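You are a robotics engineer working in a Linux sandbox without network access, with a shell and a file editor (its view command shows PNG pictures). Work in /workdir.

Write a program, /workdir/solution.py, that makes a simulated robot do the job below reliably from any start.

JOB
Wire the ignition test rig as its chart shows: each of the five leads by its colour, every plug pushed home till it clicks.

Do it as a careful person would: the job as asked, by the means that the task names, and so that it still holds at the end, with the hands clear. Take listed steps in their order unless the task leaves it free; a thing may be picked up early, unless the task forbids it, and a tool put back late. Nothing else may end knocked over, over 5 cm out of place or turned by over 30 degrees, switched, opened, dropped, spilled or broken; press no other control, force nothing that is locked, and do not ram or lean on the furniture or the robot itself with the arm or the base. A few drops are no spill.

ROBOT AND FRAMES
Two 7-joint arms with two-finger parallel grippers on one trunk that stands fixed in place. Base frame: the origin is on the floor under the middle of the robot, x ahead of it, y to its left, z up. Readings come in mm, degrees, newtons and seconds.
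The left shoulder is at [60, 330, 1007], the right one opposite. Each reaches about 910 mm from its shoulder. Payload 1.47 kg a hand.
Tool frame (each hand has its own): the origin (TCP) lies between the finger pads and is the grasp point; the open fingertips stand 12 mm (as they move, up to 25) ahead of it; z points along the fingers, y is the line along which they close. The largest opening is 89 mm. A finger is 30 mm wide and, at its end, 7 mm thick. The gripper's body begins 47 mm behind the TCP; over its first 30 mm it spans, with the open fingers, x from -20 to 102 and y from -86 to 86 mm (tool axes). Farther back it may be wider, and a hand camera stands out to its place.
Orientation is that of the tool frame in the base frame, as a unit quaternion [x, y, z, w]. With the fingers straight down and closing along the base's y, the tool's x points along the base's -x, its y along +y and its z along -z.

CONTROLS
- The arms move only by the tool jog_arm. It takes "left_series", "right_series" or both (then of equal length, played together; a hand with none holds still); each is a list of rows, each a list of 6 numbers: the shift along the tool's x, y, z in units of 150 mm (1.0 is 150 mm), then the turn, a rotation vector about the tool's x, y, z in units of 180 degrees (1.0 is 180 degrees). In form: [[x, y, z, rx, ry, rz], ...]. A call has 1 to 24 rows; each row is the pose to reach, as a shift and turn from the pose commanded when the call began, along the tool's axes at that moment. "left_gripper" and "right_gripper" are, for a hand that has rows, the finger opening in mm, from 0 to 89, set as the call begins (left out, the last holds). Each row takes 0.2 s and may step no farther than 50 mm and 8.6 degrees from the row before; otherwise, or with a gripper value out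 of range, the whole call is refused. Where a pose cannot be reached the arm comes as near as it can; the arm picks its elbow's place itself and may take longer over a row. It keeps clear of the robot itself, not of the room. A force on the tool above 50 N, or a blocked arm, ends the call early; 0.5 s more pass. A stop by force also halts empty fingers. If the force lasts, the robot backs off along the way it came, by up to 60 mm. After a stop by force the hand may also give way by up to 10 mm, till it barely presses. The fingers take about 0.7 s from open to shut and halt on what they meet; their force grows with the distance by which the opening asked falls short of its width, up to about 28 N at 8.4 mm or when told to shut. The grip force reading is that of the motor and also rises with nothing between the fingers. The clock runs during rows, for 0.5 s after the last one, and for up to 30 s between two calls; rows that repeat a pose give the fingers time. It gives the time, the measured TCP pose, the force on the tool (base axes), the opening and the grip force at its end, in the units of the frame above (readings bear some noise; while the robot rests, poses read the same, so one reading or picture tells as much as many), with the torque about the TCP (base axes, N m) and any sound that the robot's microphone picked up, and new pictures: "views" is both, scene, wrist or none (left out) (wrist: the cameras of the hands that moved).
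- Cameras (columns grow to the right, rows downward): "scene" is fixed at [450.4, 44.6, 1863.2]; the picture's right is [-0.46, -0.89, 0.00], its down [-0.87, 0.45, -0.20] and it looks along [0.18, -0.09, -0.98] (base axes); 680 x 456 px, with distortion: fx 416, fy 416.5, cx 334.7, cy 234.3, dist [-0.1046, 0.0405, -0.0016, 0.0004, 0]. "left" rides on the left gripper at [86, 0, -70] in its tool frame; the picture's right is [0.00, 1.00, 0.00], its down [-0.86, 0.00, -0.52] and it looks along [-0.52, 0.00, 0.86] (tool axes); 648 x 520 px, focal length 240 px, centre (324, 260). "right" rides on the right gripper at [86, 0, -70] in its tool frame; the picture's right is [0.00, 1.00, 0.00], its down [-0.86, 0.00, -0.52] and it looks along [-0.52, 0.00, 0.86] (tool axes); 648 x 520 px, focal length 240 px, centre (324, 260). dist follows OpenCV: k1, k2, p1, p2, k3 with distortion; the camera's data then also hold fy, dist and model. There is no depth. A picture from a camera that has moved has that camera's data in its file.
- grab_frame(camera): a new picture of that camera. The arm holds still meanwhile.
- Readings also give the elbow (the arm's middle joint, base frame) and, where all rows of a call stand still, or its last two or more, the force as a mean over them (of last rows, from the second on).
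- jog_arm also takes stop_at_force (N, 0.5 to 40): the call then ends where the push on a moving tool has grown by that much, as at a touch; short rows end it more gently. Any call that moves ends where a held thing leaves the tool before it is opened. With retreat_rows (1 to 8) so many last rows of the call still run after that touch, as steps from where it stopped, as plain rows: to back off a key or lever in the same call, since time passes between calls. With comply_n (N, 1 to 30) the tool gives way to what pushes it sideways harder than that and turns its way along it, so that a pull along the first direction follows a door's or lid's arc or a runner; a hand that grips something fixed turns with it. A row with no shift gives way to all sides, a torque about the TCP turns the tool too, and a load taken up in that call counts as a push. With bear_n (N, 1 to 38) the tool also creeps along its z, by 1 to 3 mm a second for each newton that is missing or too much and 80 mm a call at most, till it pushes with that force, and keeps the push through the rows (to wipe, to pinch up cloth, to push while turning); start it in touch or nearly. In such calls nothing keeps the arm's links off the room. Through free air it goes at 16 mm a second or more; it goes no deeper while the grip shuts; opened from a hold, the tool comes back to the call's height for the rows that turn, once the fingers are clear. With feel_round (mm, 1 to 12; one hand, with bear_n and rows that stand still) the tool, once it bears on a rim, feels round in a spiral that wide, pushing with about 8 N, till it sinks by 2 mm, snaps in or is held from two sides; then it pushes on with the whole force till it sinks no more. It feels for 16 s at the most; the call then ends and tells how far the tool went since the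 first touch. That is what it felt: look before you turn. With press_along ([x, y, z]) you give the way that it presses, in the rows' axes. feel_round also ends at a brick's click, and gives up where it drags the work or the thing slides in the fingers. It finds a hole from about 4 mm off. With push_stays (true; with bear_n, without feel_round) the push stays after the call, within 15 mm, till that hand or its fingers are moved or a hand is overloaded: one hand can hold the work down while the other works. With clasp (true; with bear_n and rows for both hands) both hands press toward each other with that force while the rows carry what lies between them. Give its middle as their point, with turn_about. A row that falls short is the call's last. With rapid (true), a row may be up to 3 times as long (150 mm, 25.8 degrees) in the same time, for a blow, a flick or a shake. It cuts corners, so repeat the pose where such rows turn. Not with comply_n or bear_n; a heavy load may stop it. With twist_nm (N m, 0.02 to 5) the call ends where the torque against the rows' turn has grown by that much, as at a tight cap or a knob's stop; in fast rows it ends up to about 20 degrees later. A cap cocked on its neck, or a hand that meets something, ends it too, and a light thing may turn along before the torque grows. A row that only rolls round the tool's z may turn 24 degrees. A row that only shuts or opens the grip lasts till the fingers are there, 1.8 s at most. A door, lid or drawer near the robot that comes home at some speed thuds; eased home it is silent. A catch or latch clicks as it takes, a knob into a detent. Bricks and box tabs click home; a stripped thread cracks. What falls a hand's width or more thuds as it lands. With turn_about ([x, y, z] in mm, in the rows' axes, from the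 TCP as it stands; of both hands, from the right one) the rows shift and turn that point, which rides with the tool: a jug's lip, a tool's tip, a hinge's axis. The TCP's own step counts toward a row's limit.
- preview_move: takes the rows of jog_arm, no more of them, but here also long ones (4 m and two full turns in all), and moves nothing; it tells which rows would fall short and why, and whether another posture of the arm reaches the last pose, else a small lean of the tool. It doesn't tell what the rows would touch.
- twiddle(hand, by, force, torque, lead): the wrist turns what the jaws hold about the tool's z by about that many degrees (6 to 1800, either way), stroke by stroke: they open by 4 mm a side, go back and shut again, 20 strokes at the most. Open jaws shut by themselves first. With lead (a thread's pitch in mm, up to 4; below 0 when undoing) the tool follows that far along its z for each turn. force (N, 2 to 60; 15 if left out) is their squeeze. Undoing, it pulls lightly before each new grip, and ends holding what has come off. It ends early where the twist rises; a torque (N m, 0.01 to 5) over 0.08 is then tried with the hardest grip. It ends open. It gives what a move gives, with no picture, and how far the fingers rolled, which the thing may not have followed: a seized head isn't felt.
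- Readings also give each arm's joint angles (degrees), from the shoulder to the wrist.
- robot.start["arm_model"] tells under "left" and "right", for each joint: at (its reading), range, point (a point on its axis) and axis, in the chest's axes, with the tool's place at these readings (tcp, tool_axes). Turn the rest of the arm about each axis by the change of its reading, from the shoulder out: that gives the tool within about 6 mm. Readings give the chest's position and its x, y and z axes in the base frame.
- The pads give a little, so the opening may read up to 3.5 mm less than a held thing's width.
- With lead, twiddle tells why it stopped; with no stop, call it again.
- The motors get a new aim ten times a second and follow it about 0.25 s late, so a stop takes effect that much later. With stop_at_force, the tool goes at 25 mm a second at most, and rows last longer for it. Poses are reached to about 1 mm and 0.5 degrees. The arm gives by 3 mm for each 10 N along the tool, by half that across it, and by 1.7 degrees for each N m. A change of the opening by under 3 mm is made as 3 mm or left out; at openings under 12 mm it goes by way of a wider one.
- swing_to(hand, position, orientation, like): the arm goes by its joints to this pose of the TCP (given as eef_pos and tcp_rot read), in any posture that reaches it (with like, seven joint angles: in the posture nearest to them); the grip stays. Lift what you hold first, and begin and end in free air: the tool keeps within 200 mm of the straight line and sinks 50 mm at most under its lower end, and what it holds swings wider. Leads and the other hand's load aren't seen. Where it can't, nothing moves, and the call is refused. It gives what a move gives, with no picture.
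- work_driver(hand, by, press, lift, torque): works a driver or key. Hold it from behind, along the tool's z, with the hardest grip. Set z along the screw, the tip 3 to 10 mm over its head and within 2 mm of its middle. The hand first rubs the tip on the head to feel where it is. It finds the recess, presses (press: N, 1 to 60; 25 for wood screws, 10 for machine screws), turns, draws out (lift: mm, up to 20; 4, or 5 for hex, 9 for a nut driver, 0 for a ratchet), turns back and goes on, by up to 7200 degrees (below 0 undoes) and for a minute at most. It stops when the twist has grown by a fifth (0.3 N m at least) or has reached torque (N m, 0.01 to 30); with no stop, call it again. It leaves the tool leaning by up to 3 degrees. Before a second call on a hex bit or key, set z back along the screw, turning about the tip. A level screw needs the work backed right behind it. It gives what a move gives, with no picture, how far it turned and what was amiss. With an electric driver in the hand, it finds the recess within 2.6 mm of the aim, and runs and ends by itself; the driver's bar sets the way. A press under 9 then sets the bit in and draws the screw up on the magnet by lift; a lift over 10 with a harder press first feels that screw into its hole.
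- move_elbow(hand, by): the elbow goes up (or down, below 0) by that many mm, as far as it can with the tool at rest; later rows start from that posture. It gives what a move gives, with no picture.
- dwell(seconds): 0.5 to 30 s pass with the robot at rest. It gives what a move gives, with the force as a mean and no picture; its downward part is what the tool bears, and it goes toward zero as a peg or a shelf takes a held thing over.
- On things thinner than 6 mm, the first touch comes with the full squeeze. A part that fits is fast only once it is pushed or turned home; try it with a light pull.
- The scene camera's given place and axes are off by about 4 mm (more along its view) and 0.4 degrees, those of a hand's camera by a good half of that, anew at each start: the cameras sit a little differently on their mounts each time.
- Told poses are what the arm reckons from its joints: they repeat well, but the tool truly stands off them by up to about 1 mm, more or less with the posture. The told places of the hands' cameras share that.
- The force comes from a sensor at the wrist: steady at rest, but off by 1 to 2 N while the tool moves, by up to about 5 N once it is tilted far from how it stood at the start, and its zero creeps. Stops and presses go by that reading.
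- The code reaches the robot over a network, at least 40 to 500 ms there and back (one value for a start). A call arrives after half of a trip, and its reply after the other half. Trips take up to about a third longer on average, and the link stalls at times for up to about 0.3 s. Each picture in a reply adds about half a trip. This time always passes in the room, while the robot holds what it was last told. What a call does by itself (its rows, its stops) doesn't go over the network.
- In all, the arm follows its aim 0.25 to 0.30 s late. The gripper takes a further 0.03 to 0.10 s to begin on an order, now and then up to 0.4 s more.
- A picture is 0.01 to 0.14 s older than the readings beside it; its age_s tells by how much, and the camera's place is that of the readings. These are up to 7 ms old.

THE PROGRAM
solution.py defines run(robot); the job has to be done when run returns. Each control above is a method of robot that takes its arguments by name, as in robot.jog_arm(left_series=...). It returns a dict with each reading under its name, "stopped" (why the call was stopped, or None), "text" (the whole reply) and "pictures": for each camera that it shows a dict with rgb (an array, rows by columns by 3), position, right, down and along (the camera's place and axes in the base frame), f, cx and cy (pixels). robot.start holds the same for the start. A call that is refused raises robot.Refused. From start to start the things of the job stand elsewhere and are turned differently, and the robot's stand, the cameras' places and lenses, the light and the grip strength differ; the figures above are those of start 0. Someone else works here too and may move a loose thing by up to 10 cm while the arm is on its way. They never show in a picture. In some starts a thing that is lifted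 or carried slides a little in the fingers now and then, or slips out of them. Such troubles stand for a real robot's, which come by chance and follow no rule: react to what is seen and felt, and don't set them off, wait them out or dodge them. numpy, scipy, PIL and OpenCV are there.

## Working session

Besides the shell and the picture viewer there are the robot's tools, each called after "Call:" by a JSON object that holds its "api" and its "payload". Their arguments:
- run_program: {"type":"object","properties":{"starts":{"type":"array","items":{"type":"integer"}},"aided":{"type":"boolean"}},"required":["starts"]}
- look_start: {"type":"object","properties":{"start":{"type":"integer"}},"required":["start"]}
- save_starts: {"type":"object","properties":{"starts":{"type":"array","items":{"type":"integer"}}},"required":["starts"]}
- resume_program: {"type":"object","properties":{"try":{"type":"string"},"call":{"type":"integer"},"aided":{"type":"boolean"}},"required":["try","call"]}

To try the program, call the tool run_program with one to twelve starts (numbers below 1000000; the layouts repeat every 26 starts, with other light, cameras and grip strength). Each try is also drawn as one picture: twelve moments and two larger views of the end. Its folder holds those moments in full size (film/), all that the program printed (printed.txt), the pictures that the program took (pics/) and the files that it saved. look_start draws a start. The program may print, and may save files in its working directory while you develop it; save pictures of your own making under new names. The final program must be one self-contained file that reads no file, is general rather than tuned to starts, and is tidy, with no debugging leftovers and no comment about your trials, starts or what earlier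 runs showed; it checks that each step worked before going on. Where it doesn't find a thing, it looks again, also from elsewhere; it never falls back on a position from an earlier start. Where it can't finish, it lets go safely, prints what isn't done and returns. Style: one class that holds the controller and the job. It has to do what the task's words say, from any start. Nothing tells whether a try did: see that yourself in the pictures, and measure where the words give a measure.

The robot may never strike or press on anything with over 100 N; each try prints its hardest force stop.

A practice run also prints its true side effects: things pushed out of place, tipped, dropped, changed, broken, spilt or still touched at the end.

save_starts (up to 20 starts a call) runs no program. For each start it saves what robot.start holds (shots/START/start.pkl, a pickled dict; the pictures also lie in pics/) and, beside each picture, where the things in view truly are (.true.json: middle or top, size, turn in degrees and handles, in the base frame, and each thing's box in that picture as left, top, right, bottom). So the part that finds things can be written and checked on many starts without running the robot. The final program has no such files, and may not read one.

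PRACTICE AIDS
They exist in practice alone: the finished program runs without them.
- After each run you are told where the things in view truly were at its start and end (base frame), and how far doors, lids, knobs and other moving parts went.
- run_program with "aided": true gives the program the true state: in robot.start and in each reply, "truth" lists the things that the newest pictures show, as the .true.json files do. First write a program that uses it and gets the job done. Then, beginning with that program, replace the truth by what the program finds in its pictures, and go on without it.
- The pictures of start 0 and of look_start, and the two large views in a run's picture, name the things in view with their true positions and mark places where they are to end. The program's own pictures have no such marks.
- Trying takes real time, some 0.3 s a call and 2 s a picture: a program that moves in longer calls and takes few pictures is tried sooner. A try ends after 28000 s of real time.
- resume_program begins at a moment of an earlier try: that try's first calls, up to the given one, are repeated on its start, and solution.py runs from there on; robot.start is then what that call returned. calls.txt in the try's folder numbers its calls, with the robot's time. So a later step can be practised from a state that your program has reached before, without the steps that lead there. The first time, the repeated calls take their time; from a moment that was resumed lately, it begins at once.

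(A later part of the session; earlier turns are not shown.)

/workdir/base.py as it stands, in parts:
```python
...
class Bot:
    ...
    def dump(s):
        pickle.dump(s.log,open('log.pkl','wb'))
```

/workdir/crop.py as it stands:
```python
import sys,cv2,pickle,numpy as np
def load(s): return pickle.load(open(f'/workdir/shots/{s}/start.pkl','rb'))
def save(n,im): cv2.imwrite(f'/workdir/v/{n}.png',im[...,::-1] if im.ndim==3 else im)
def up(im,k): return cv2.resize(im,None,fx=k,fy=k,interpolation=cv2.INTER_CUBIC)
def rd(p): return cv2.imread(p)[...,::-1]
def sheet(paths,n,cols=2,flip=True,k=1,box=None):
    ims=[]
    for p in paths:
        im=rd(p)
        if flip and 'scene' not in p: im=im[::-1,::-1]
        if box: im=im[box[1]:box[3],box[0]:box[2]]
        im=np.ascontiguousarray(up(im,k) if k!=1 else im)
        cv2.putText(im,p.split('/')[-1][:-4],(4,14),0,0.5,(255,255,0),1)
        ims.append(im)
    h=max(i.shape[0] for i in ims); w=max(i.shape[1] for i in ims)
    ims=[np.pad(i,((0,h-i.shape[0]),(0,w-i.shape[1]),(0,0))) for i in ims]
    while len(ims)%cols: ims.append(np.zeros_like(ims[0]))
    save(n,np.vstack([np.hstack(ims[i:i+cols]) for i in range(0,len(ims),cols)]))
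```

View /workdir/v/a.png

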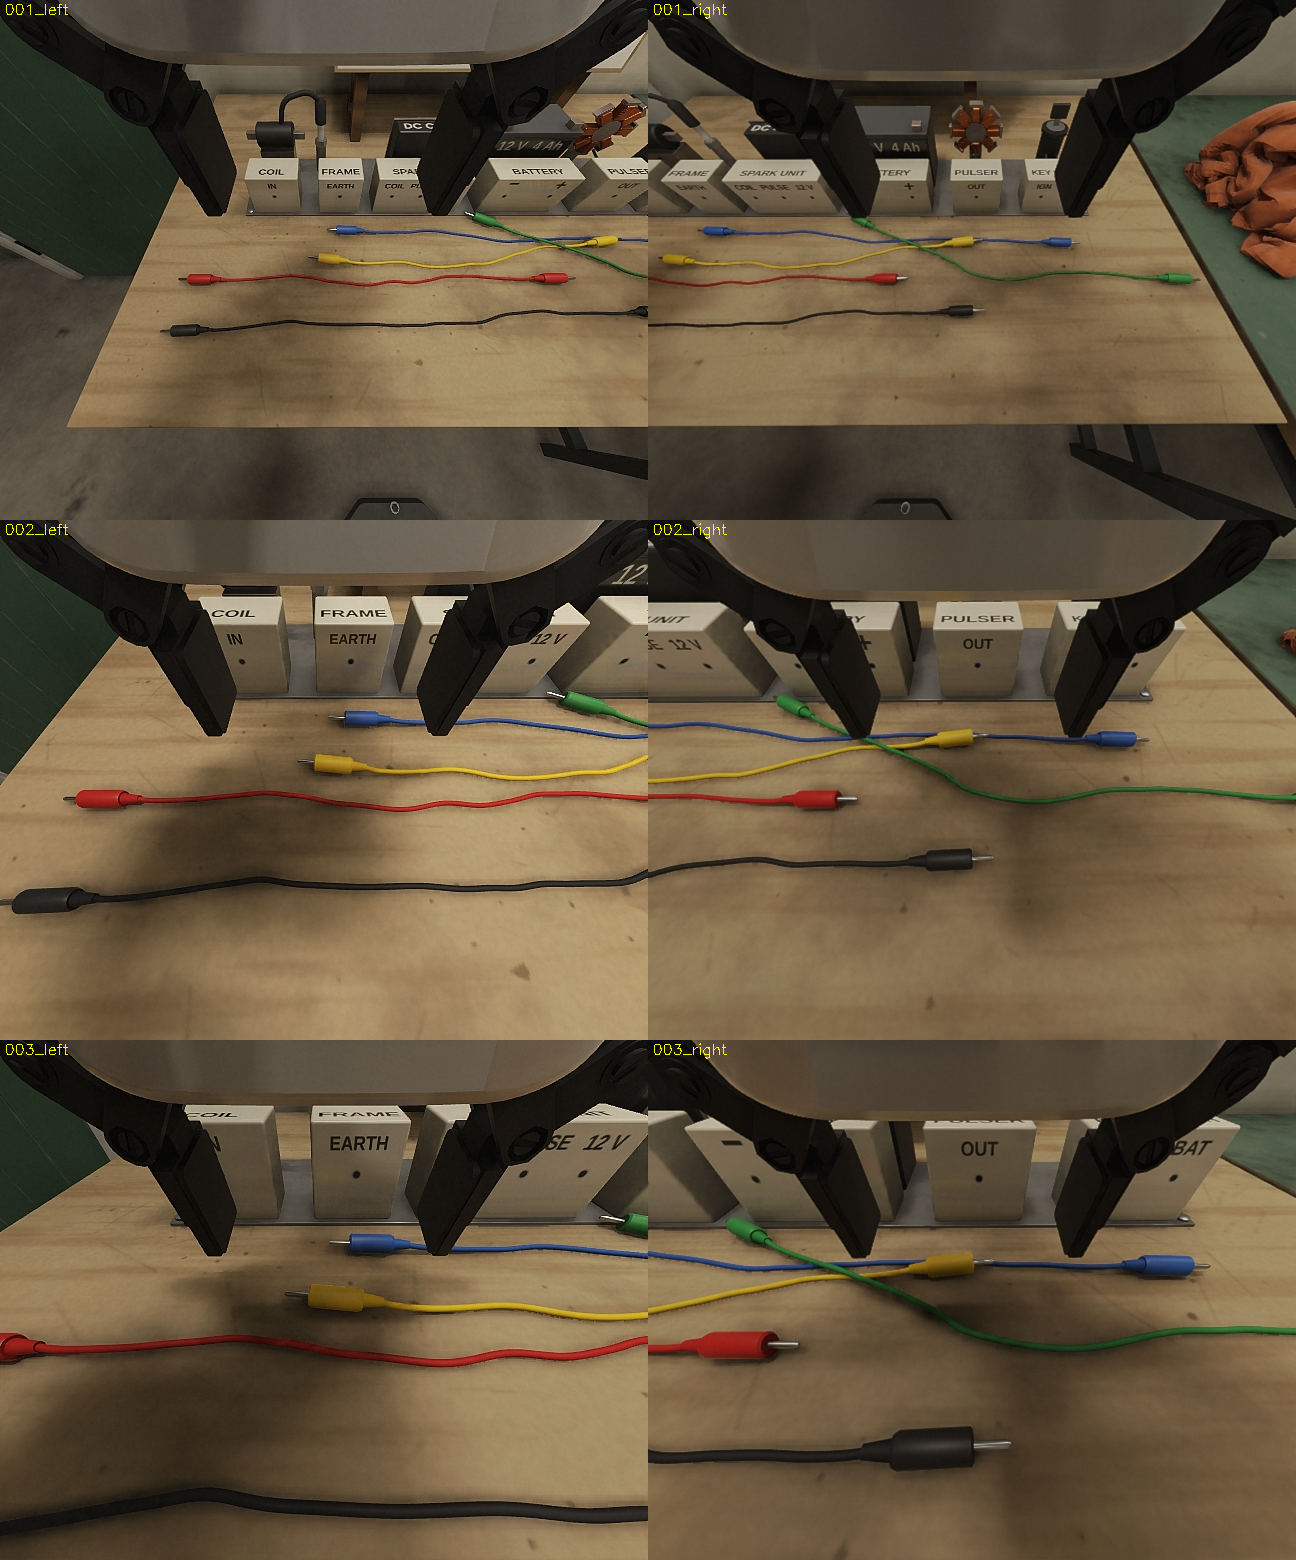

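View /workdir/v/b.png

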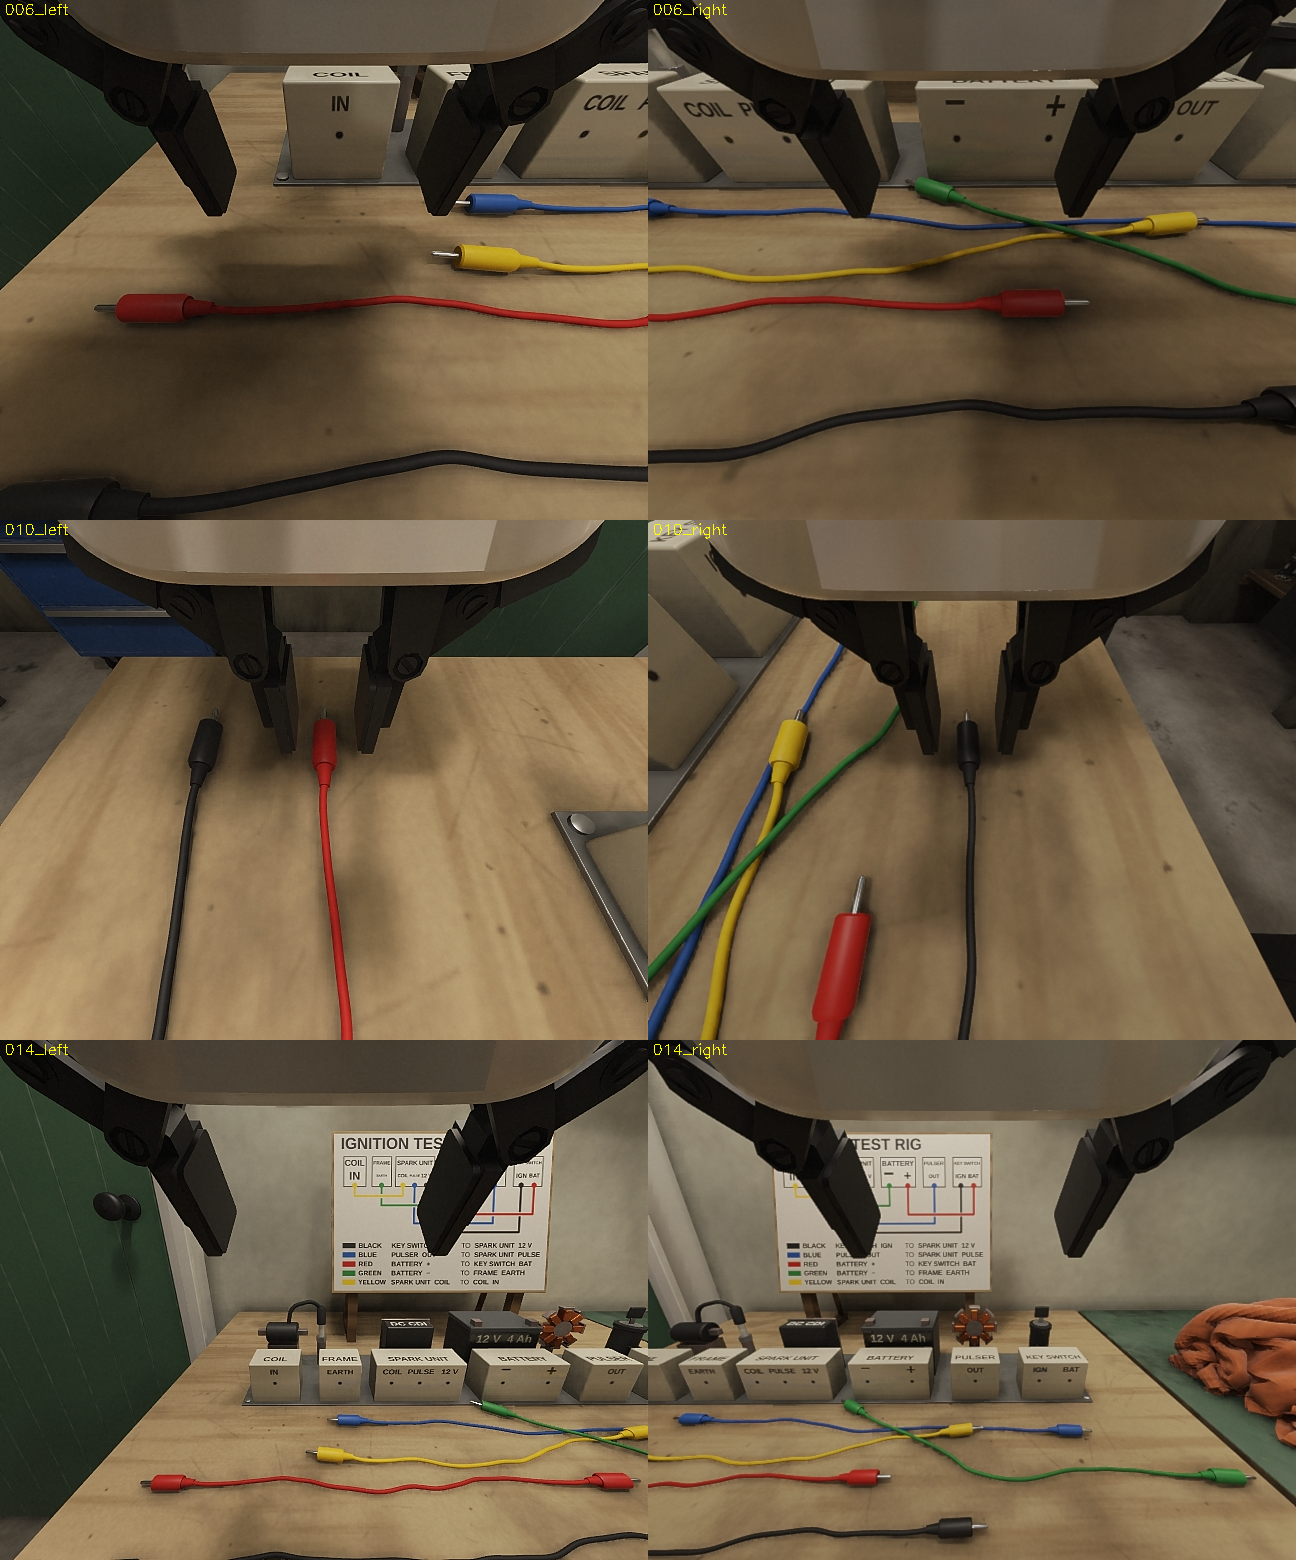

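```bash
cd /workdir; cat >> crop.py <<'E'
def camR(p): return np.array([p['right'],p['down'],p['along']],float)
def proj(p,P):
    c=(np.asarray(P,float)-p['position'])@camR(p).T
    x=c[...,0]/c[...,2]; y=c[...,1]/c[...,2]
    if 'dist' in p:
        k1,k2,p1,p2,k3=p['dist']; r2=x*x+y*y; g=1+k1*r2+k2*r2**2+k3*r2**3
        x,y=x*g+2*p1*x*y+p2*(r2+2*x*x),y*g+p1*(r2+2*y*y)+2*p2*x*y
    return np.stack([p['f']*x+p['cx'],p.get('fy',p['f'])*y+p['cy']],-1)
def warp(p,o,du,dv,w,h,interp=cv2.INTER_CUBIC):
    u,v=np.meshgrid(np.arange(w),np.arange(h))
    P=np.array(o,float)+u[...,None]*np.array(du,float)+v[...,None]*np.array(dv,float)
    m=proj(p,P).astype(np.float32)
    return cv2.remap(p['rgb'],m[...,0],m[...,1],interp)
E
python3 -c "
from crop import *
L=pickle.load(open('runs/003_start0/log.pkl','rb'))
for i,r in enumerate(L): print(i,r.get('clock'),list(r['pictures']))
ims=[]
# plug close ups, 0.1 mm/px
for i,h,c in [(2,'right',(568,-189)),(4,'right',(611,-92)),(3,'right',(611,-92)),(2,'left',(641,195))]:
    p=L[i]['pictures'][h]
    im=warp(p,(c[0]+15,c[1]+50,746.5),(0,-.1,0),(-.1,0,0),1000,300).copy()
    for k in range(0,1000,50): cv2.line(im,(k,0),(k,12 if k%100 else 25),(255,255,255))
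    for k in range(0,300,50): cv2.line(im,(0,k),(12 if k%100 else 25,k),(255,255,255))
    ims.append(im)
save('a',np.vstack(ims))
ims=[]
for i,h in [(1,'left'),(2,'left'),(3,'left'),(4,'left'),(-1,'left'),(1,'right'),(2,'right'),(3,'right'),(4,'right'),(-1,'right')]:
    p=L[i]['pictures'][h]
    im=warp(p,(738,360,815),(0,-.5,0),(0,0,-.5),1480,160).copy()
    ims.append(im)
save('b',np.vstack(ims))
"
```

```text
0 2.4 ['right', 'left']
1 4.8 ['right', 'left']
2 6.7 ['right', 'left']
3 8.9 ['right', 'left']
4 11.7 ['right', 'left']
5 14.2 ['right', 'left']
6 16.1 ['right', 'left']
7 20.0 ['scene', 'right', 'left']
8 None ['left']
9 22.5 ['right', 'left']
10 26.8 ['scene', 'right', 'left']
```

View /workdir/v/a.png

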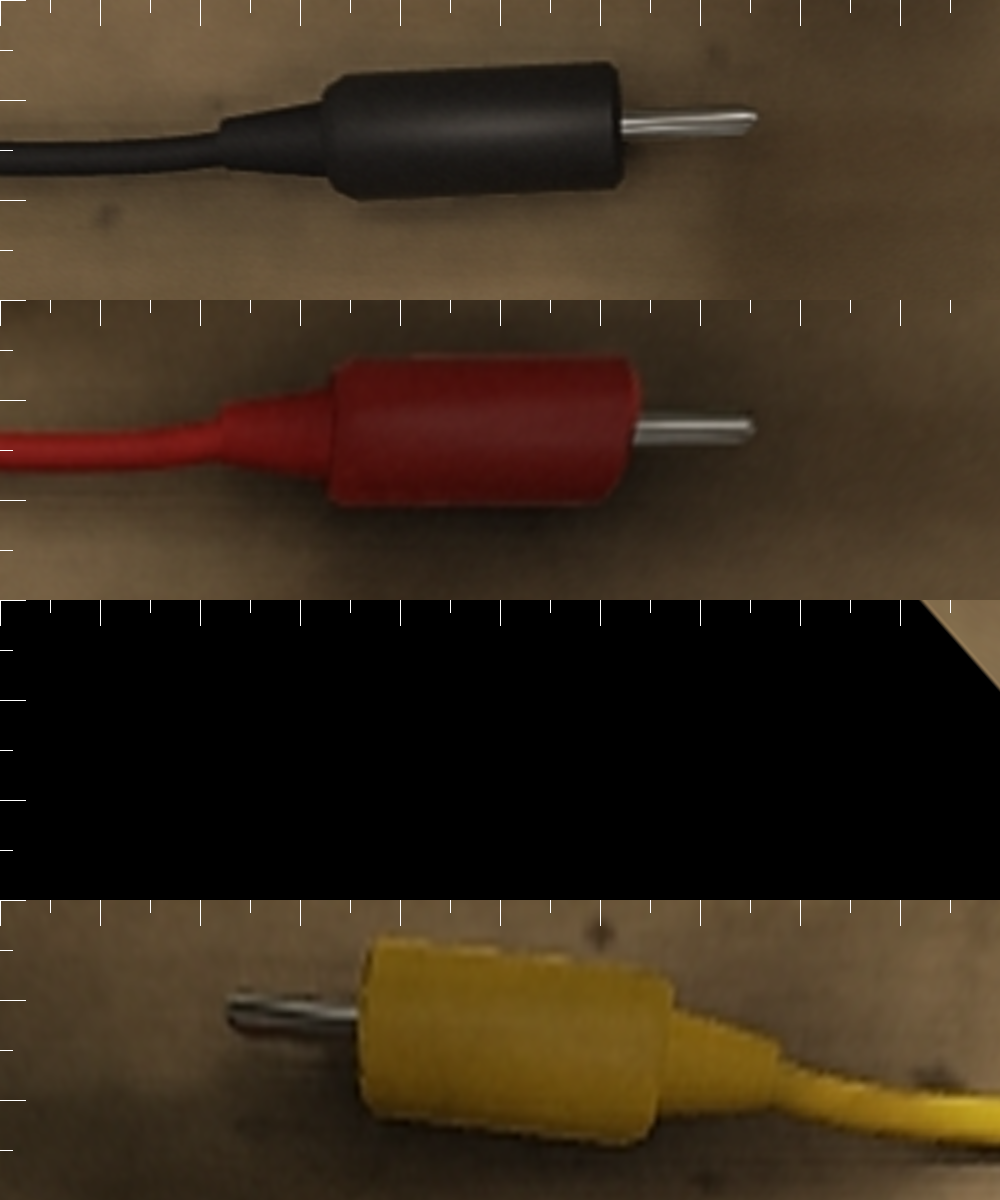

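View /workdir/v/b.png

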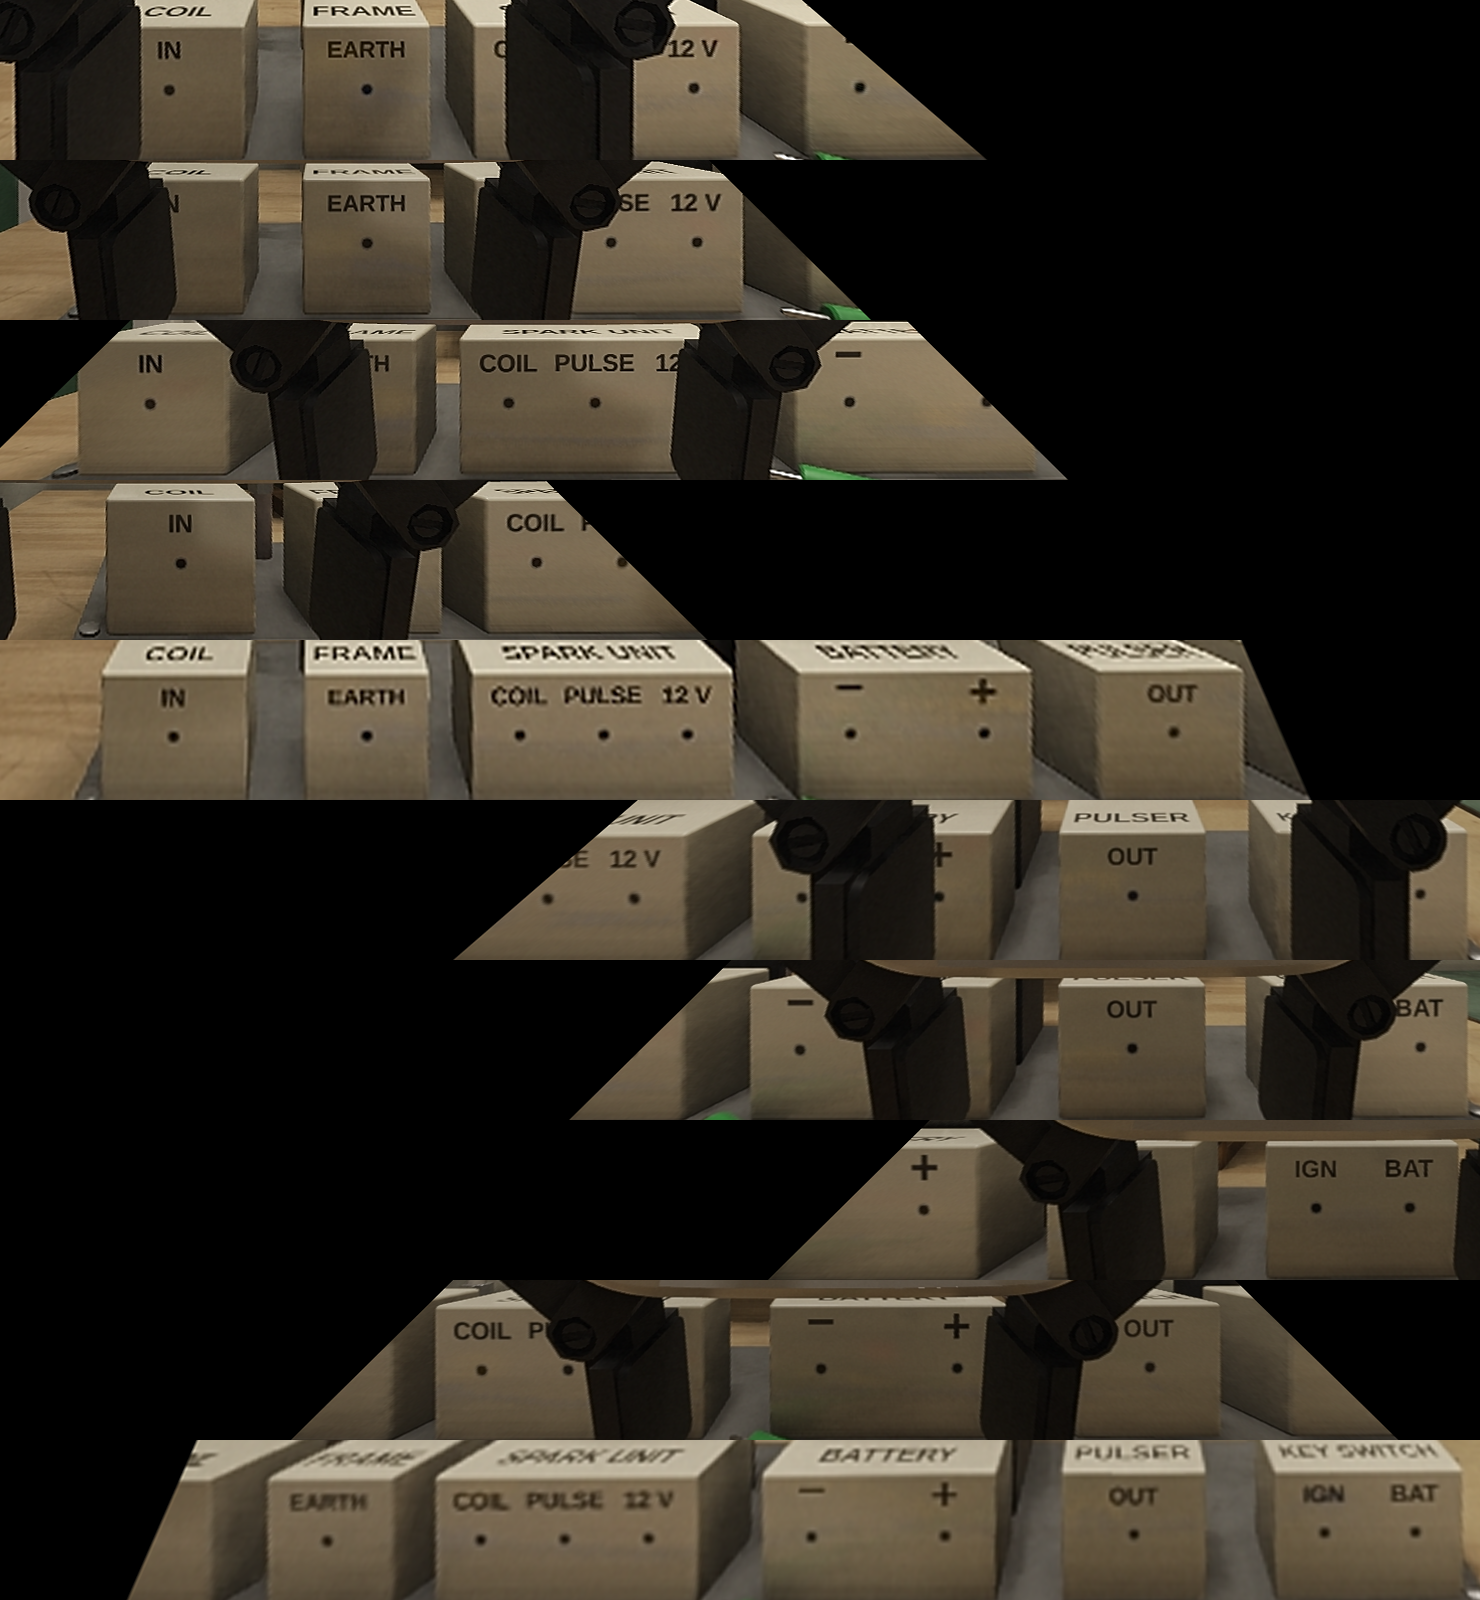

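```bash
cd /workdir; cat > ba0.py <<'E'
from crop import *
from scipy.optimize import least_squares
from scipy.spatial.transform import Rotation as Rot
from scipy import ndimage as ni
L=pickle.load(open('runs/003_start0/log.pkl','rb'))
def dots(rgb):
    g=np.log(rgb.astype(np.float32).mean(2)+8)
    out=[]
    best=None
    for s in (1.0,1.5,2.2,3.2):
        G=cv2.GaussianBlur(g,(0,0),s)
        xx=cv2.Sobel(G,-1,2,0,ksize=1);yy=cv2.Sobel(G,-1,0,2,ksize=1);xy=cv2.Sobel(G,-1,1,1,ksize=3)/4
        lam=((xx+yy)/2-np.sqrt(((xx-yy)/2)**2+xy**2))*s*s
        best=lam if best is None else np.maximum(best,lam)
    pk=(best==ni.maximum_filter(best,7))&(best>0.08)
    for v,u in zip(*np.nonzero(pk)):
        if 9<u<638 and 9<v<510:
            w=rgb[v-7:v+8,u-7:u+8].astype(float).mean(2); bg=np.median(w)
            d=np.clip(bg-w-0.25*(bg-w.min()),0,None); lab,_=ni.label(d>0); 
            if lab[7,7]==0: continue
            d*=lab==lab[7,7]
            c=ni.center_of_mass(d); out.append((u+c[1]-7,v+c[0]-7))
    return np.array(out)
S=np.array([[722,y,775] for y in (273,177,102,61,19,-59,-125,-205,-298,-343)],float)
views=[(h,r['pictures'][h]) for i,r in enumerate(L) if i not in(7,8,9) for h in('left','right')]
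D=[dots(p['rgb']) for h,p in views]
def adj(p,m):
    q=dict(p); R=camR(p); q['position']=p['position']+R.T@m[:3]
    R2=Rot.from_rotvec(np.radians(m[3:])).as_matrix()@R
    q['right'],q['down'],q['along']=R2; return q
M={'left':np.zeros(6),'right':np.zeros(6)}
for it,tol in enumerate((10,6,3,2)):
    obs=[]
    for k,(h,p) in enumerate(views):
        uv=proj(adj(p,M[h]),S)
        for j in range(10):
            d=np.linalg.norm(D[k]-uv[j],axis=1)
            if d.min()<tol: obs.append((k,j,D[k][d.argmin()]))
    def f(x):
        S=x[:30].reshape(10,3); M={'left':x[30:36],'right':x[36:42]}
        A=[adj(p,M[h]) for h,p in views]
        return np.r_[np.concatenate([proj(A[k],S[j])-uv for k,j,uv in obs])/0.3,x[30:]/np.tile([1.5,1.5,1.5,.25,.25,.25],2)]
    r=least_squares(f,np.r_[S.ravel(),M['left'],M['right']],loss='soft_l1')
    S=r.x[:30].reshape(10,3); M={'left':r.x[30:36],'right':r.x[36:42]}
    print(len(obs),np.sqrt(np.mean(r.fun[:-12]**2))*.3)
print(S.round(1),M)
print(np.diff(S[:,1]).round(1), (S[:,1]-S[:,1].mean()).round(1))
print(np.sqrt(np.diag(np.linalg.inv(r.jac.T@r.jac))).round(2))
res=r.fun[:-12].reshape(-1,2)*.3
for k in range(len(views)): print(k,views[k][0],[ (j,tuple(res[i].round(1))) for i,(kk,j,_) in enumerate(obs) if kk==k])
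np.set_printoptions(legacy='1.25')
ims=[]
for i,h in [(10,'left'),(10,'right'),(3,'left'),(2,'right')]:
    p=adj(L[i]['pictures'][h],M[h])
    im=warp(p,(S[:,0].mean(),350,830),(0,-.5,0),(0,0,-.5),1480,200).copy()
    for k in range(0,1480,20): cv2.line(im,(k,0),(k,6 if k%100 else 15),(255,255,255))
    for k in range(0,200,20): cv2.line(im,(0,k),(6 if k%100 else 15,k),(255,255,255))
    ims.append(im)
for h in ('left','right'):
    p=adj(L[0]['pictures'][h],M[h])
    im=warp(p,(800,350,742),(0,-.5,0),(-.5,0,0),1480,220).copy()
    for k in range(0,220,20): cv2.line(im,(0,k),(6 if k%100 else 15,k),(255,255,255))
    ims.append(im)
save('a',np.vstack(ims))
for i in (0,3,10):
  for h in('left','right'):
    r=L[i]; R=Rot.from_quat(r[h+'_tcp_rot']).as_matrix(); p=r['pictures'][h]
    print(h,(R.T@(p['position']-r[h+'_eef_pos'])).round(2),(camR(p)@R).round(4).tolist(), r[h+'_tcp_rot'])
E
python3 ba0.py | sed 's/np.float64//g'
```

```text
71 2.130288735420926
72 0.43789861566382976
70 0.16820308753812946
70 0.16820308753812946
[[ 724.4  271.2  777.8]
 [ 724.6  179.   777.9]
 [ 725.   106.1  777.8]
 [ 725.    66.   777.8]
 [ 725.    26.1  777.8]
 [ 725.1  -51.9  778. ]
 [ 725.4 -115.9  778. ]
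 [ 725.7 -206.8  777.9]
 [ 725.8 -298.9  778. ]
 [ 726.3 -343.   777.8]] {'left': array([ 0.48508602, -0.12563363,  1.25268309, -0.06259432, -0.06264746,
       -0.07479724]), 'right': array([-0.3775747 ,  0.46647775, -2.26930999,  0.11369015,  0.07630428,
       -0.26193661])}
[-92.3 -72.9 -40.1 -39.9 -77.9 -64.  -90.9 -92.  -44.1] [ 308.   215.8  142.9  102.8   62.9  -15.1  -79.1 -170.  -262.1 -306.2]
[0.52 1.15 0.41 0.42 1.14 0.39 0.4  1.14 0.36 0.38 1.14 0.36 0.38 1.14
 0.36 0.41 1.14 0.36 0.37 1.14 0.38 0.43 1.15 0.41 0.94 1.15 0.54 0.7
 1.17 0.45 1.14 0.42 0.28 0.05 0.04 0.04 1.14 0.39 0.24 0.05 0.04 0.03]
0 left [(0, ((0.3), (-0.0))), (1, ((0.1), (0.0))), (2, ((0.2), (0.1))), (3, ((0.2), (-0.0))), (5, ((0.0), (-0.0))), (6, ((0.1), (-0.1))), (7, ((0.1), (-0.1)))]
1 right [(1, ((0.1), (-0.2))), (2, ((0.1), (-0.0))), (3, ((0.0), (-0.1))), (4, ((0.1), (-0.2))), (6, ((0.2), (-0.1))), (7, ((0.2), (-0.1))), (8, ((-0.0), (0.1)))]
2 left [(0, ((0.2), (-0.2))), (1, ((0.0), (-0.0))), (4, ((0.2), (-0.2))), (5, ((-0.1), (-0.1)))]
3 right [(3, ((0.2), (0.2))), (4, ((0.4), (0.1))), (5, ((0.4), (0.3))), (7, ((0.2), (0.3))), (9, ((0.2), (0.3)))]
4 left [(1, ((-0.0), (0.1))), (3, ((-0.0), (0.1))), (4, ((-0.0), (-0.0)))]
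5 right [(5, ((-0.4), (-0.1))), (7, ((-0.4), (-0.1))), (9, ((-0.1), (-0.1)))]
6 left [(0, ((-0.2), (-0.2))), (2, ((0.1), (0.0))), (3, ((0.0), (0.1))), (5, ((0.0), (0.1)))]
7 right [(6, ((-0.1), (-0.0))), (8, ((0.0), (0.0))), (9, ((0.0), (-0.1)))]
8 left [(0, ((0.1), (-0.1))), (2, ((-0.5), (0.0)))]
9 right [(2, ((0.1), (-0.1))), (3, ((0.0), (-0.2))), (5, ((0.2), (-0.1))), (6, ((0.0), (-0.0))), (7, ((0.1), (-0.1)))]
10 left [(1, ((0.0), (-0.3))), (2, ((0.3), (-0.3))), (3, ((0.0), (-0.3)))]
11 right [(2, ((-0.2), (0.2))), (3, ((-0.3), (0.1))), (4, ((-0.2), (0.0))), (6, ((-0.0), (0.2))), (7, ((-0.1), (0.3)))]
12 left [(0, ((-0.3), (0.3)))]
13 right [(4, ((-0.3), (0.3)))]
14 left [(0, ((0.2), (0.2))), (1, ((0.0), (0.2))), (2, ((0.0), (0.2))), (3, ((-0.1), (0.2))), (4, ((-0.1), (0.1))), (5, ((-0.2), (0.1))), (6, ((-0.2), (0.1))), (7, ((-0.3), (-0.0)))]
15 right [(1, ((-0.2), (-0.0))), (2, ((-0.1), (0.0))), (3, ((-0.2), (-0.1))), (4, ((-0.0), (-0.1))), (5, ((-0.0), (-0.1))), (6, ((0.1), (-0.0))), (7, ((0.1), (-0.1))), (8, ((0.0), (-0.1))), (9, ((-0.0), (-0.1)))]
left [ 84.9   1.3 -71. ] [[0.0022, 1.0, 0.0005], [-0.8562, 0.0022, -0.5168], [-0.5168, 0.0008, 0.8562]] [0.0, 1.0, 0.0, 0.0]
right [ 85.36  -0.6  -70.67] [[0.0027, 1.0, 0.0009], [-0.8562, 0.0027, -0.5167], [-0.5167, 0.0006, 0.8562]] [0.0, 1.0, 0.0, 0.001]
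left [ 85.01   1.43 -70.81] [[0.0022, 1.0, 0.0001], [-0.8555, 0.002, -0.5178], [-0.5178, 0.001, 0.8555]] [0.0, 0.996, 0.001, 0.087]
right [ 85.45  -0.61 -70.69] [[0.0013, 1.0, -0.0001], [-0.8554, 0.001, -0.5179], [-0.5179, 0.0008, 0.8554]] [0.001, 0.996, -0.001, 0.086]
left [ 84.69   1.53 -70.36] [[0.0008, 1.0, -0.0014], [-0.8561, -0.0001, -0.5169], [-0.5169, 0.0017, 0.8561]] [0.0, 0.939, -0.001, 0.344]
right [ 85.54  -0.47 -70.43] [[0.0008, 1.0, -0.001], [-0.8563, 0.0001, -0.5164], [-0.5164, 0.0013, 0.8563]] [0.0, 0.94, -0.001, 0.342]
```

View /workdir/v/a.png

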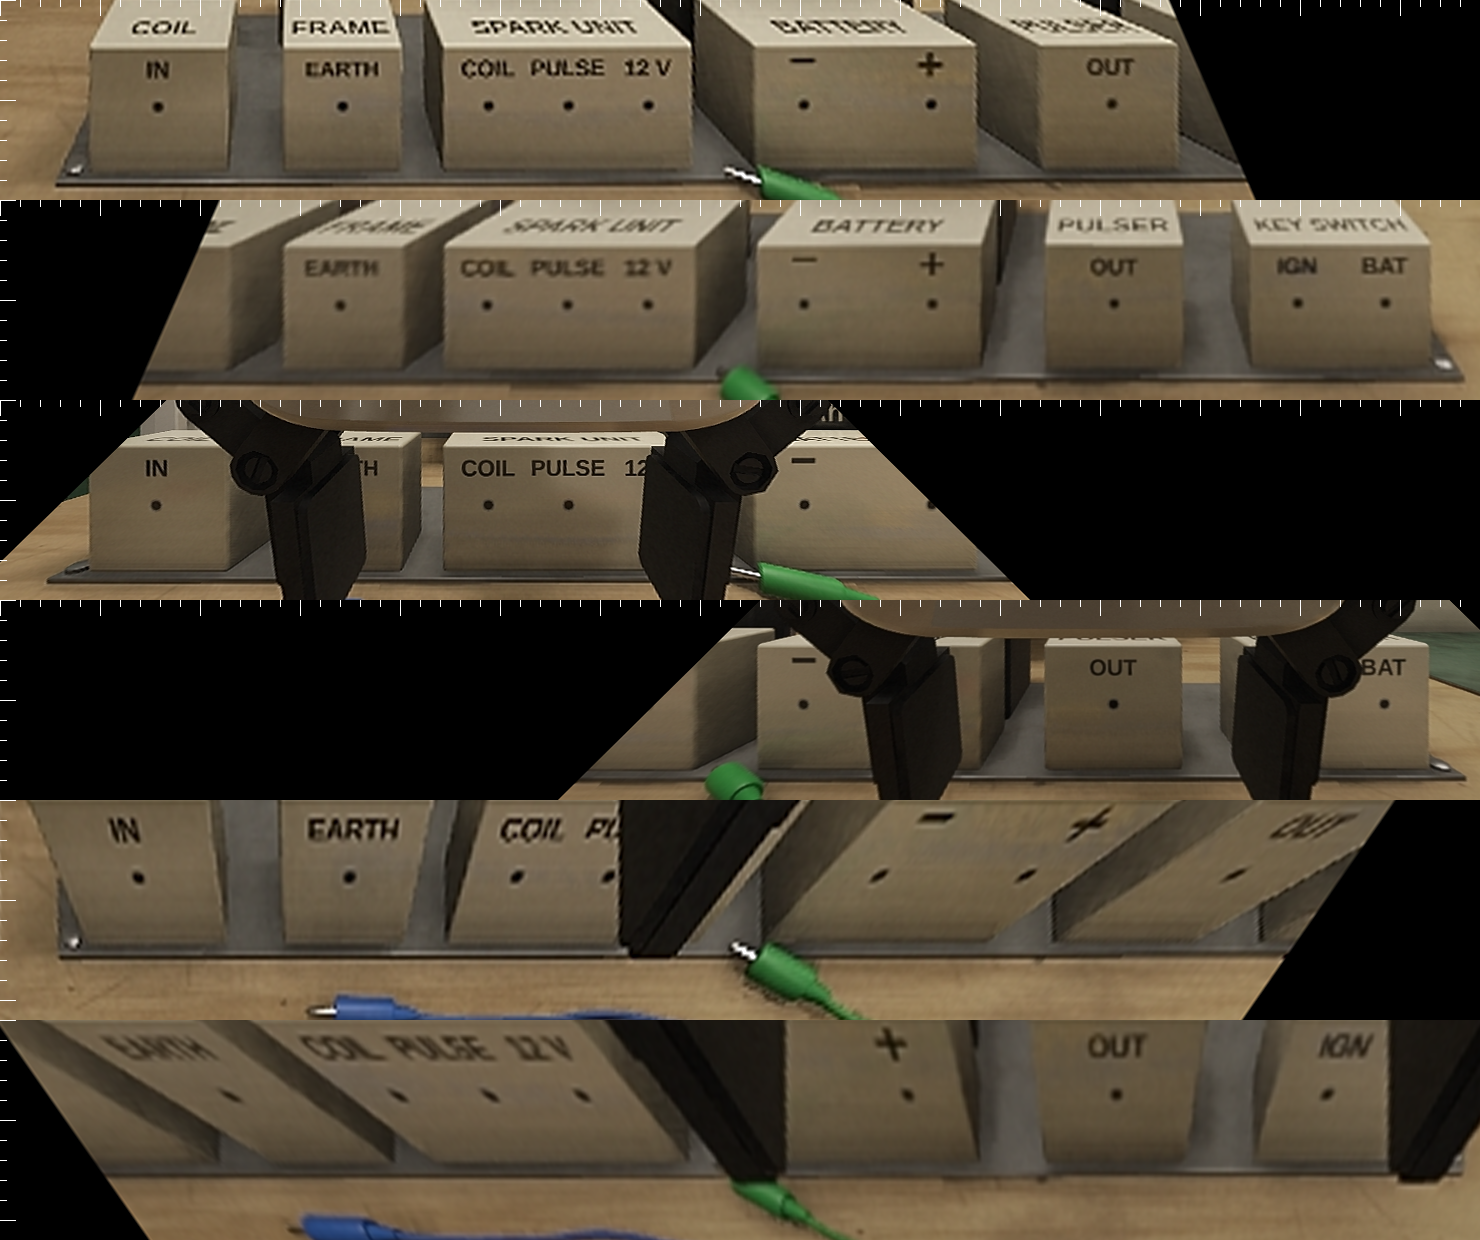

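```bash
cd /workdir; cat > rig0.py <<'E'
from crop import *
from scipy import ndimage as ni
import json
SP=np.cumsum([0,92,73,40,40,78,64,91,92,44.]); SP=SP[-1]/2-SP
def resp(rgb):
    g=np.log(rgb.astype(np.float32).mean(2)+8)
    best=None
    for s in (0.8,1.2,1.8):
        G=cv2.GaussianBlur(g,(0,0),s)
        xx=cv2.Sobel(G,-1,2,0,ksize=1);yy=cv2.Sobel(G,-1,0,2,ksize=1);xy=cv2.Sobel(G,-1,1,1,ksize=3)/4
        lam=((xx+yy)/2-np.sqrt(((xx-yy)/2)**2+xy**2))*s*s
        best=lam if best is None else np.maximum(best,lam)
    return best
out={}
for s in range(26):
    best=(-1,)
    xs=np.arange(520,800,1.5); ys=np.arange(-520,520,1.5)
    acc=0
    for c in('left','right'):
        p=dict(load(s)['pictures'][c]); p['rgb']=np.clip(resp(p['rgb']),0,0.08)
        m=warp(p,(520,-520,778),(0,1.5,0),(1.5,0,0),len(ys),len(xs),cv2.INTER_LINEAR)
        acc=acc+ni.maximum_filter(m,(5,3))
    for yaw in np.arange(-10,10.1,.5):
        a=np.radians(yaw); t=0
        for d in SP: t=t+ni.shift(acc,(d*np.sin(a)/1.5,-d*np.cos(a)/1.5),order=0)
        i=np.unravel_index(t.argmax(),t.shape)
        if t.max()>best[0]: best=(t.max(),xs[i[0]],ys[i[1]],yaw)
    t={}
    for c in ('scene','left','right'):
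        for th in json.load(open(f'shots/{s}/pics/000_{c}.true.json'))['things']:
            if 'plug' in th['name']: t[(th['name'],tuple(th['centre']))]=th
    out[s]=(best[1:],list(t.values()))
    print(s,np.round(best,2),' '.join(f"{k[0][:3]}({k[1][0]-best[1]:.0f},{k[1][1]-best[2]:.0f},{v['yaw']:.0f})" for k,v in t.items()))
pickle.dump(out,open('layouts.pkl','wb'))
E
python3 rig0.py
```

```text
0 [ 1.270e+00  7.225e+02 -3.550e+01  5.000e-01] bla(-176,394,2) bla(-154,-154,-178) blu(-34,206,-3) blu(-56,-290,177) red(-112,394,0) red(-112,-56,180) gre(-14,2,74) gre(-112,-432,176) yel(-82,230,-7) yel(-54,-154,-175)
1 [ 7.10e-01  7.18e+02  6.05e+01 -5.00e-01] bla(-112,240,-12) bla(-222,-296,166) blu(-105,146,4) blu(-178,-344,171) red(-96,364,-2) red(-133,-84,168) gre(-102,64,-2) gre(-120,-392,177) yel(-64,234,6) yel(-25,-152,-174)
2 [  1.47 625.   -38.5    0.  ] bla(-224,442,0) bla(-227,-106,180) blu(-70,192,153) blu(-193,-286,171) red(-95,440,-5) red(-125,-10,175) gre(-59,104,155) gre(-108,-344,180) yel(-50,220,-2) yel(-62,-168,178)
3 [  1.46 620.5   12.5    0.  ] bla(-188,326,-3) bla(-214,-222,177) blu(-176,136,-2) blu(-134,-360,-174) red(-182,440,8) red(-116,-6,-172) gre(-82,126,3) gre(-52,-328,-177) yel(-50,366,0) yel(-50,-24,180)
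4 [ 1.22e+00  6.73e+02  9.50e+00 -5.00e-01] bla(-201,332,6) bla(-136,-212,-173) blu(-98,182,-3) blu(-124,-314,177) red(-184,438,8) red(-220,14,-136) gre(-110,100,-6) gre(-169,-344,11) yel(-33,344,-5) yel(-68,-44,175)
5 [ 1.190e+00  6.205e+02 -8.800e+01  5.000e-01] bla(-188,397,-1) bla(-196,-152,179) blu(-234,235,2) blu(-218,-261,-178) red(-116,253,-6) red(-72,-190,-178) gre(-94,165,95) gre(-32,-285,-172) yel(-44,275,-14) yel(-130,-105,176)
6 [  1.45 674.5   15.5    0.  ] bla(-208,318,-18) bla(-148,-192,170) blu(-168,184,3) blu(-240,-296,173) red(-122,336,0) red(-124,-114,180) gre(-36,88,6) gre(-94,-356,174) yel(-90,244,9) yel(-34,-136,-179)
7 [ 9.1e-01  6.7e+02 -3.7e+01  5.0e-01] bla(-115,215,117) bla(-54,-314,-174) blu(-169,208,-7) blu(-226,-286,173) red(-58,400,-8) red(-117,-46,-177) gre(-119,161,-5) gre(-159,-292,175) yel(-74,302,91) yel(-47,-86,-177)
8 [1.110e+00 6.625e+02 2.000e+01 5.000e-01] bla(-142,260,3) bla(-118,-288,-177) blu(-144,130,-9) blu(-230,-358,171) red(-174,240,-1) red(-188,-207,166) gre(-146,17,165) gre(-42,-426,-166) yel(-110,352,3) yel(-92,-37,-177)
9 [ 1.040e+00  6.685e+02 -3.700e+01 -5.000e-01] bla(-104,319,-5) bla(-150,-228,175) blu(-230,214,0) blu(-194,-282,-177) red(-176,361,-8) red(-230,-87,-105) gre(-100,157,3) gre(-78,-297,-177) yel(-22,383,0) yel(-22,-6,180)
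10 [  0.95 671.5   65.     0.  ] bla(-98,255,-2) bla(-122,-293,178) blu(-182,68,3) blu(-152,-428,-177) red(-12,404,-14) red(-124,-33,-169) gre(-34,59,72) gre(-92,-384,-178) yel(-78,269,99) yel(-48,-118,179)
11 [  1.26 673.   -91.     0.  ] bla(-173,295,6) bla(-113,-250,-175) blu(-85,164,-6) blu(-150,-325,173) red(-114,297,176) red(-184,-148,165) gre(-14,137,106) gre(-26,-317,-179) yel(-48,337,1) yel(-15,-50,-173)
12 [  1.43 677.5  -38.5    0.  ] bla(-242,326,4) bla(-224,-220,172) blu(-178,194,-4) blu(-206,-302,174) red(-170,364,1) red(-158,-86,-179) gre(-30,36,-1) gre(-34,-420,179) yel(-60,302,2) yel(-46,-88,-178)
13 [  1.2 722.5  15.5   0. ] bla(-110,318,-27) bla(-156,-216,174) blu(-170,100,4) blu(-42,-376,15) red(-80,396,-4) red(-154,-44,-152) gre(-88,102,2) gre(-134,-346,-176) yel(-36,336,-4) yel(-60,-52,176)
14 [  0.89 619.   114.5    0.  ] bla(-175,398,5) bla(-155,-134,-117) blu(-176,246,-164) blu(-137,-242,180) red(-17,428,-6) red(-74,-18,173) gre(-200,88,6) gre(-153,-366,-174) yel(-65,292,-169) yel(-29,-94,-179)
15 [  1.19 673.   111.5    0.  ] bla(-201,310,1) bla(-194,-238,-179) blu(-105,144,11) blu(-135,-344,177) red(-108,352,-2) red(-116,-98,172) gre(-22,62,148) gre(-46,-378,-170) yel(-25,338,-6) yel(-63,-50,172)
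16 [  1.17 719.5  -40.     0.  ] bla(-106,288,-2) bla(-126,-261,178) blu(-182,196,-2) blu(-200,-300,178) red(-184,424,7) red(-132,-23,-176) gre(-116,185,90) gre(-66,-267,-174) yel(-74,330,4) yel(-44,-58,-176)
17 [  1.08 676.    15.5    0.  ] bla(-218,246,22) bla(-223,-288,-174) blu(-244,114,10) blu(-194,-376,-174) red(-21,382,-13) red(-125,-56,-107) gre(-113,52,-11) gre(-145,-402,176) yel(-111,300,-2) yel(-75,-82,178)
18 [  1.32 674.5  -40.     0.  ] bla(-238,321,0) bla(-236,-228,-180) blu(-172,254,16) blu(-76,-227,-174) red(-128,387,7) red(-142,-60,-179) gre(-24,106,-16) gre(-64,-346,176) yel(-32,352,-2) yel(-62,-35,172)
19 [  1.32 724.   111.5    0.  ] bla(-174,272,170) bla(-240,-272,172) blu(-176,126,-8) blu(-237,-366,-7) red(-132,364,-13) red(-237,-74,167) gre(-107,58,0) gre(-101,-396,-180) yel(-63,278,-14) yel(-154,-100,166)
20 [  1.17 623.5  -35.5    0.  ] bla(-226,290,-1) bla(-234,-258,179) blu(-188,94,-3) blu(-210,-402,177) red(-210,410,12) red(-120,-30,-168) gre(-104,90,1) gre(-96,-364,-179) yel(-34,330,-4) yel(-62,-58,176)
21 [  1.2 670.  -89.5   0. ] bla(-240,350,1) bla(-233,-198,-179) blu(-103,196,-4) blu(-137,-300,176) red(-171,308,3) red(-146,-142,-177) gre(-26,98,-1) gre(-35,-358,179) yel(-35,268,-5) yel(-70,-120,175)
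22 [  0.81 721.    11.     0.  ] bla(-169,326,-7) bla(-37,-198,5) blu(-83,150,-166) blu(-53,-331,-179) red(-99,343,-5) red(-137,-106,175) gre(-38,40,-5) gre(-84,-410,178) yel(-79,264,1) yel(-66,-123,-30)
23 [  1.05 671.5    9.5    0.  ] bla(-234,222,176) bla(-128,-306,-178) blu(-186,104,2) blu(-172,-394,-179) red(-160,312,7) red(-124,-128,180) gre(-86,116,5) gre(-46,-338,-175) yel(-92,298,7) yel(-46,-88,-173)
24 [  0.97 673.   -86.5    0.  ] bla(-219,274,11) bla(-116,-266,-169) blu(-204,80,2) blu(-182,-416,-178) red(-57,390,-9) red(-119,-56,165) gre(-132,44,-173) gre(-78,-408,-174) yel(-116,210,-169) yel(-36,-170,-168)
25 [1.040e+00 6.745e+02 6.200e+01 5.000e-01] bla(-230,263,1) bla(-222,-286,-179) blu(-192,74,4) blu(-158,-421,-176) red(-128,375,-2) red(-140,-76,178) gre(-88,180,4) gre(-56,-274,-176) yel(-74,315,5) yel(-40,-72,-175)
```

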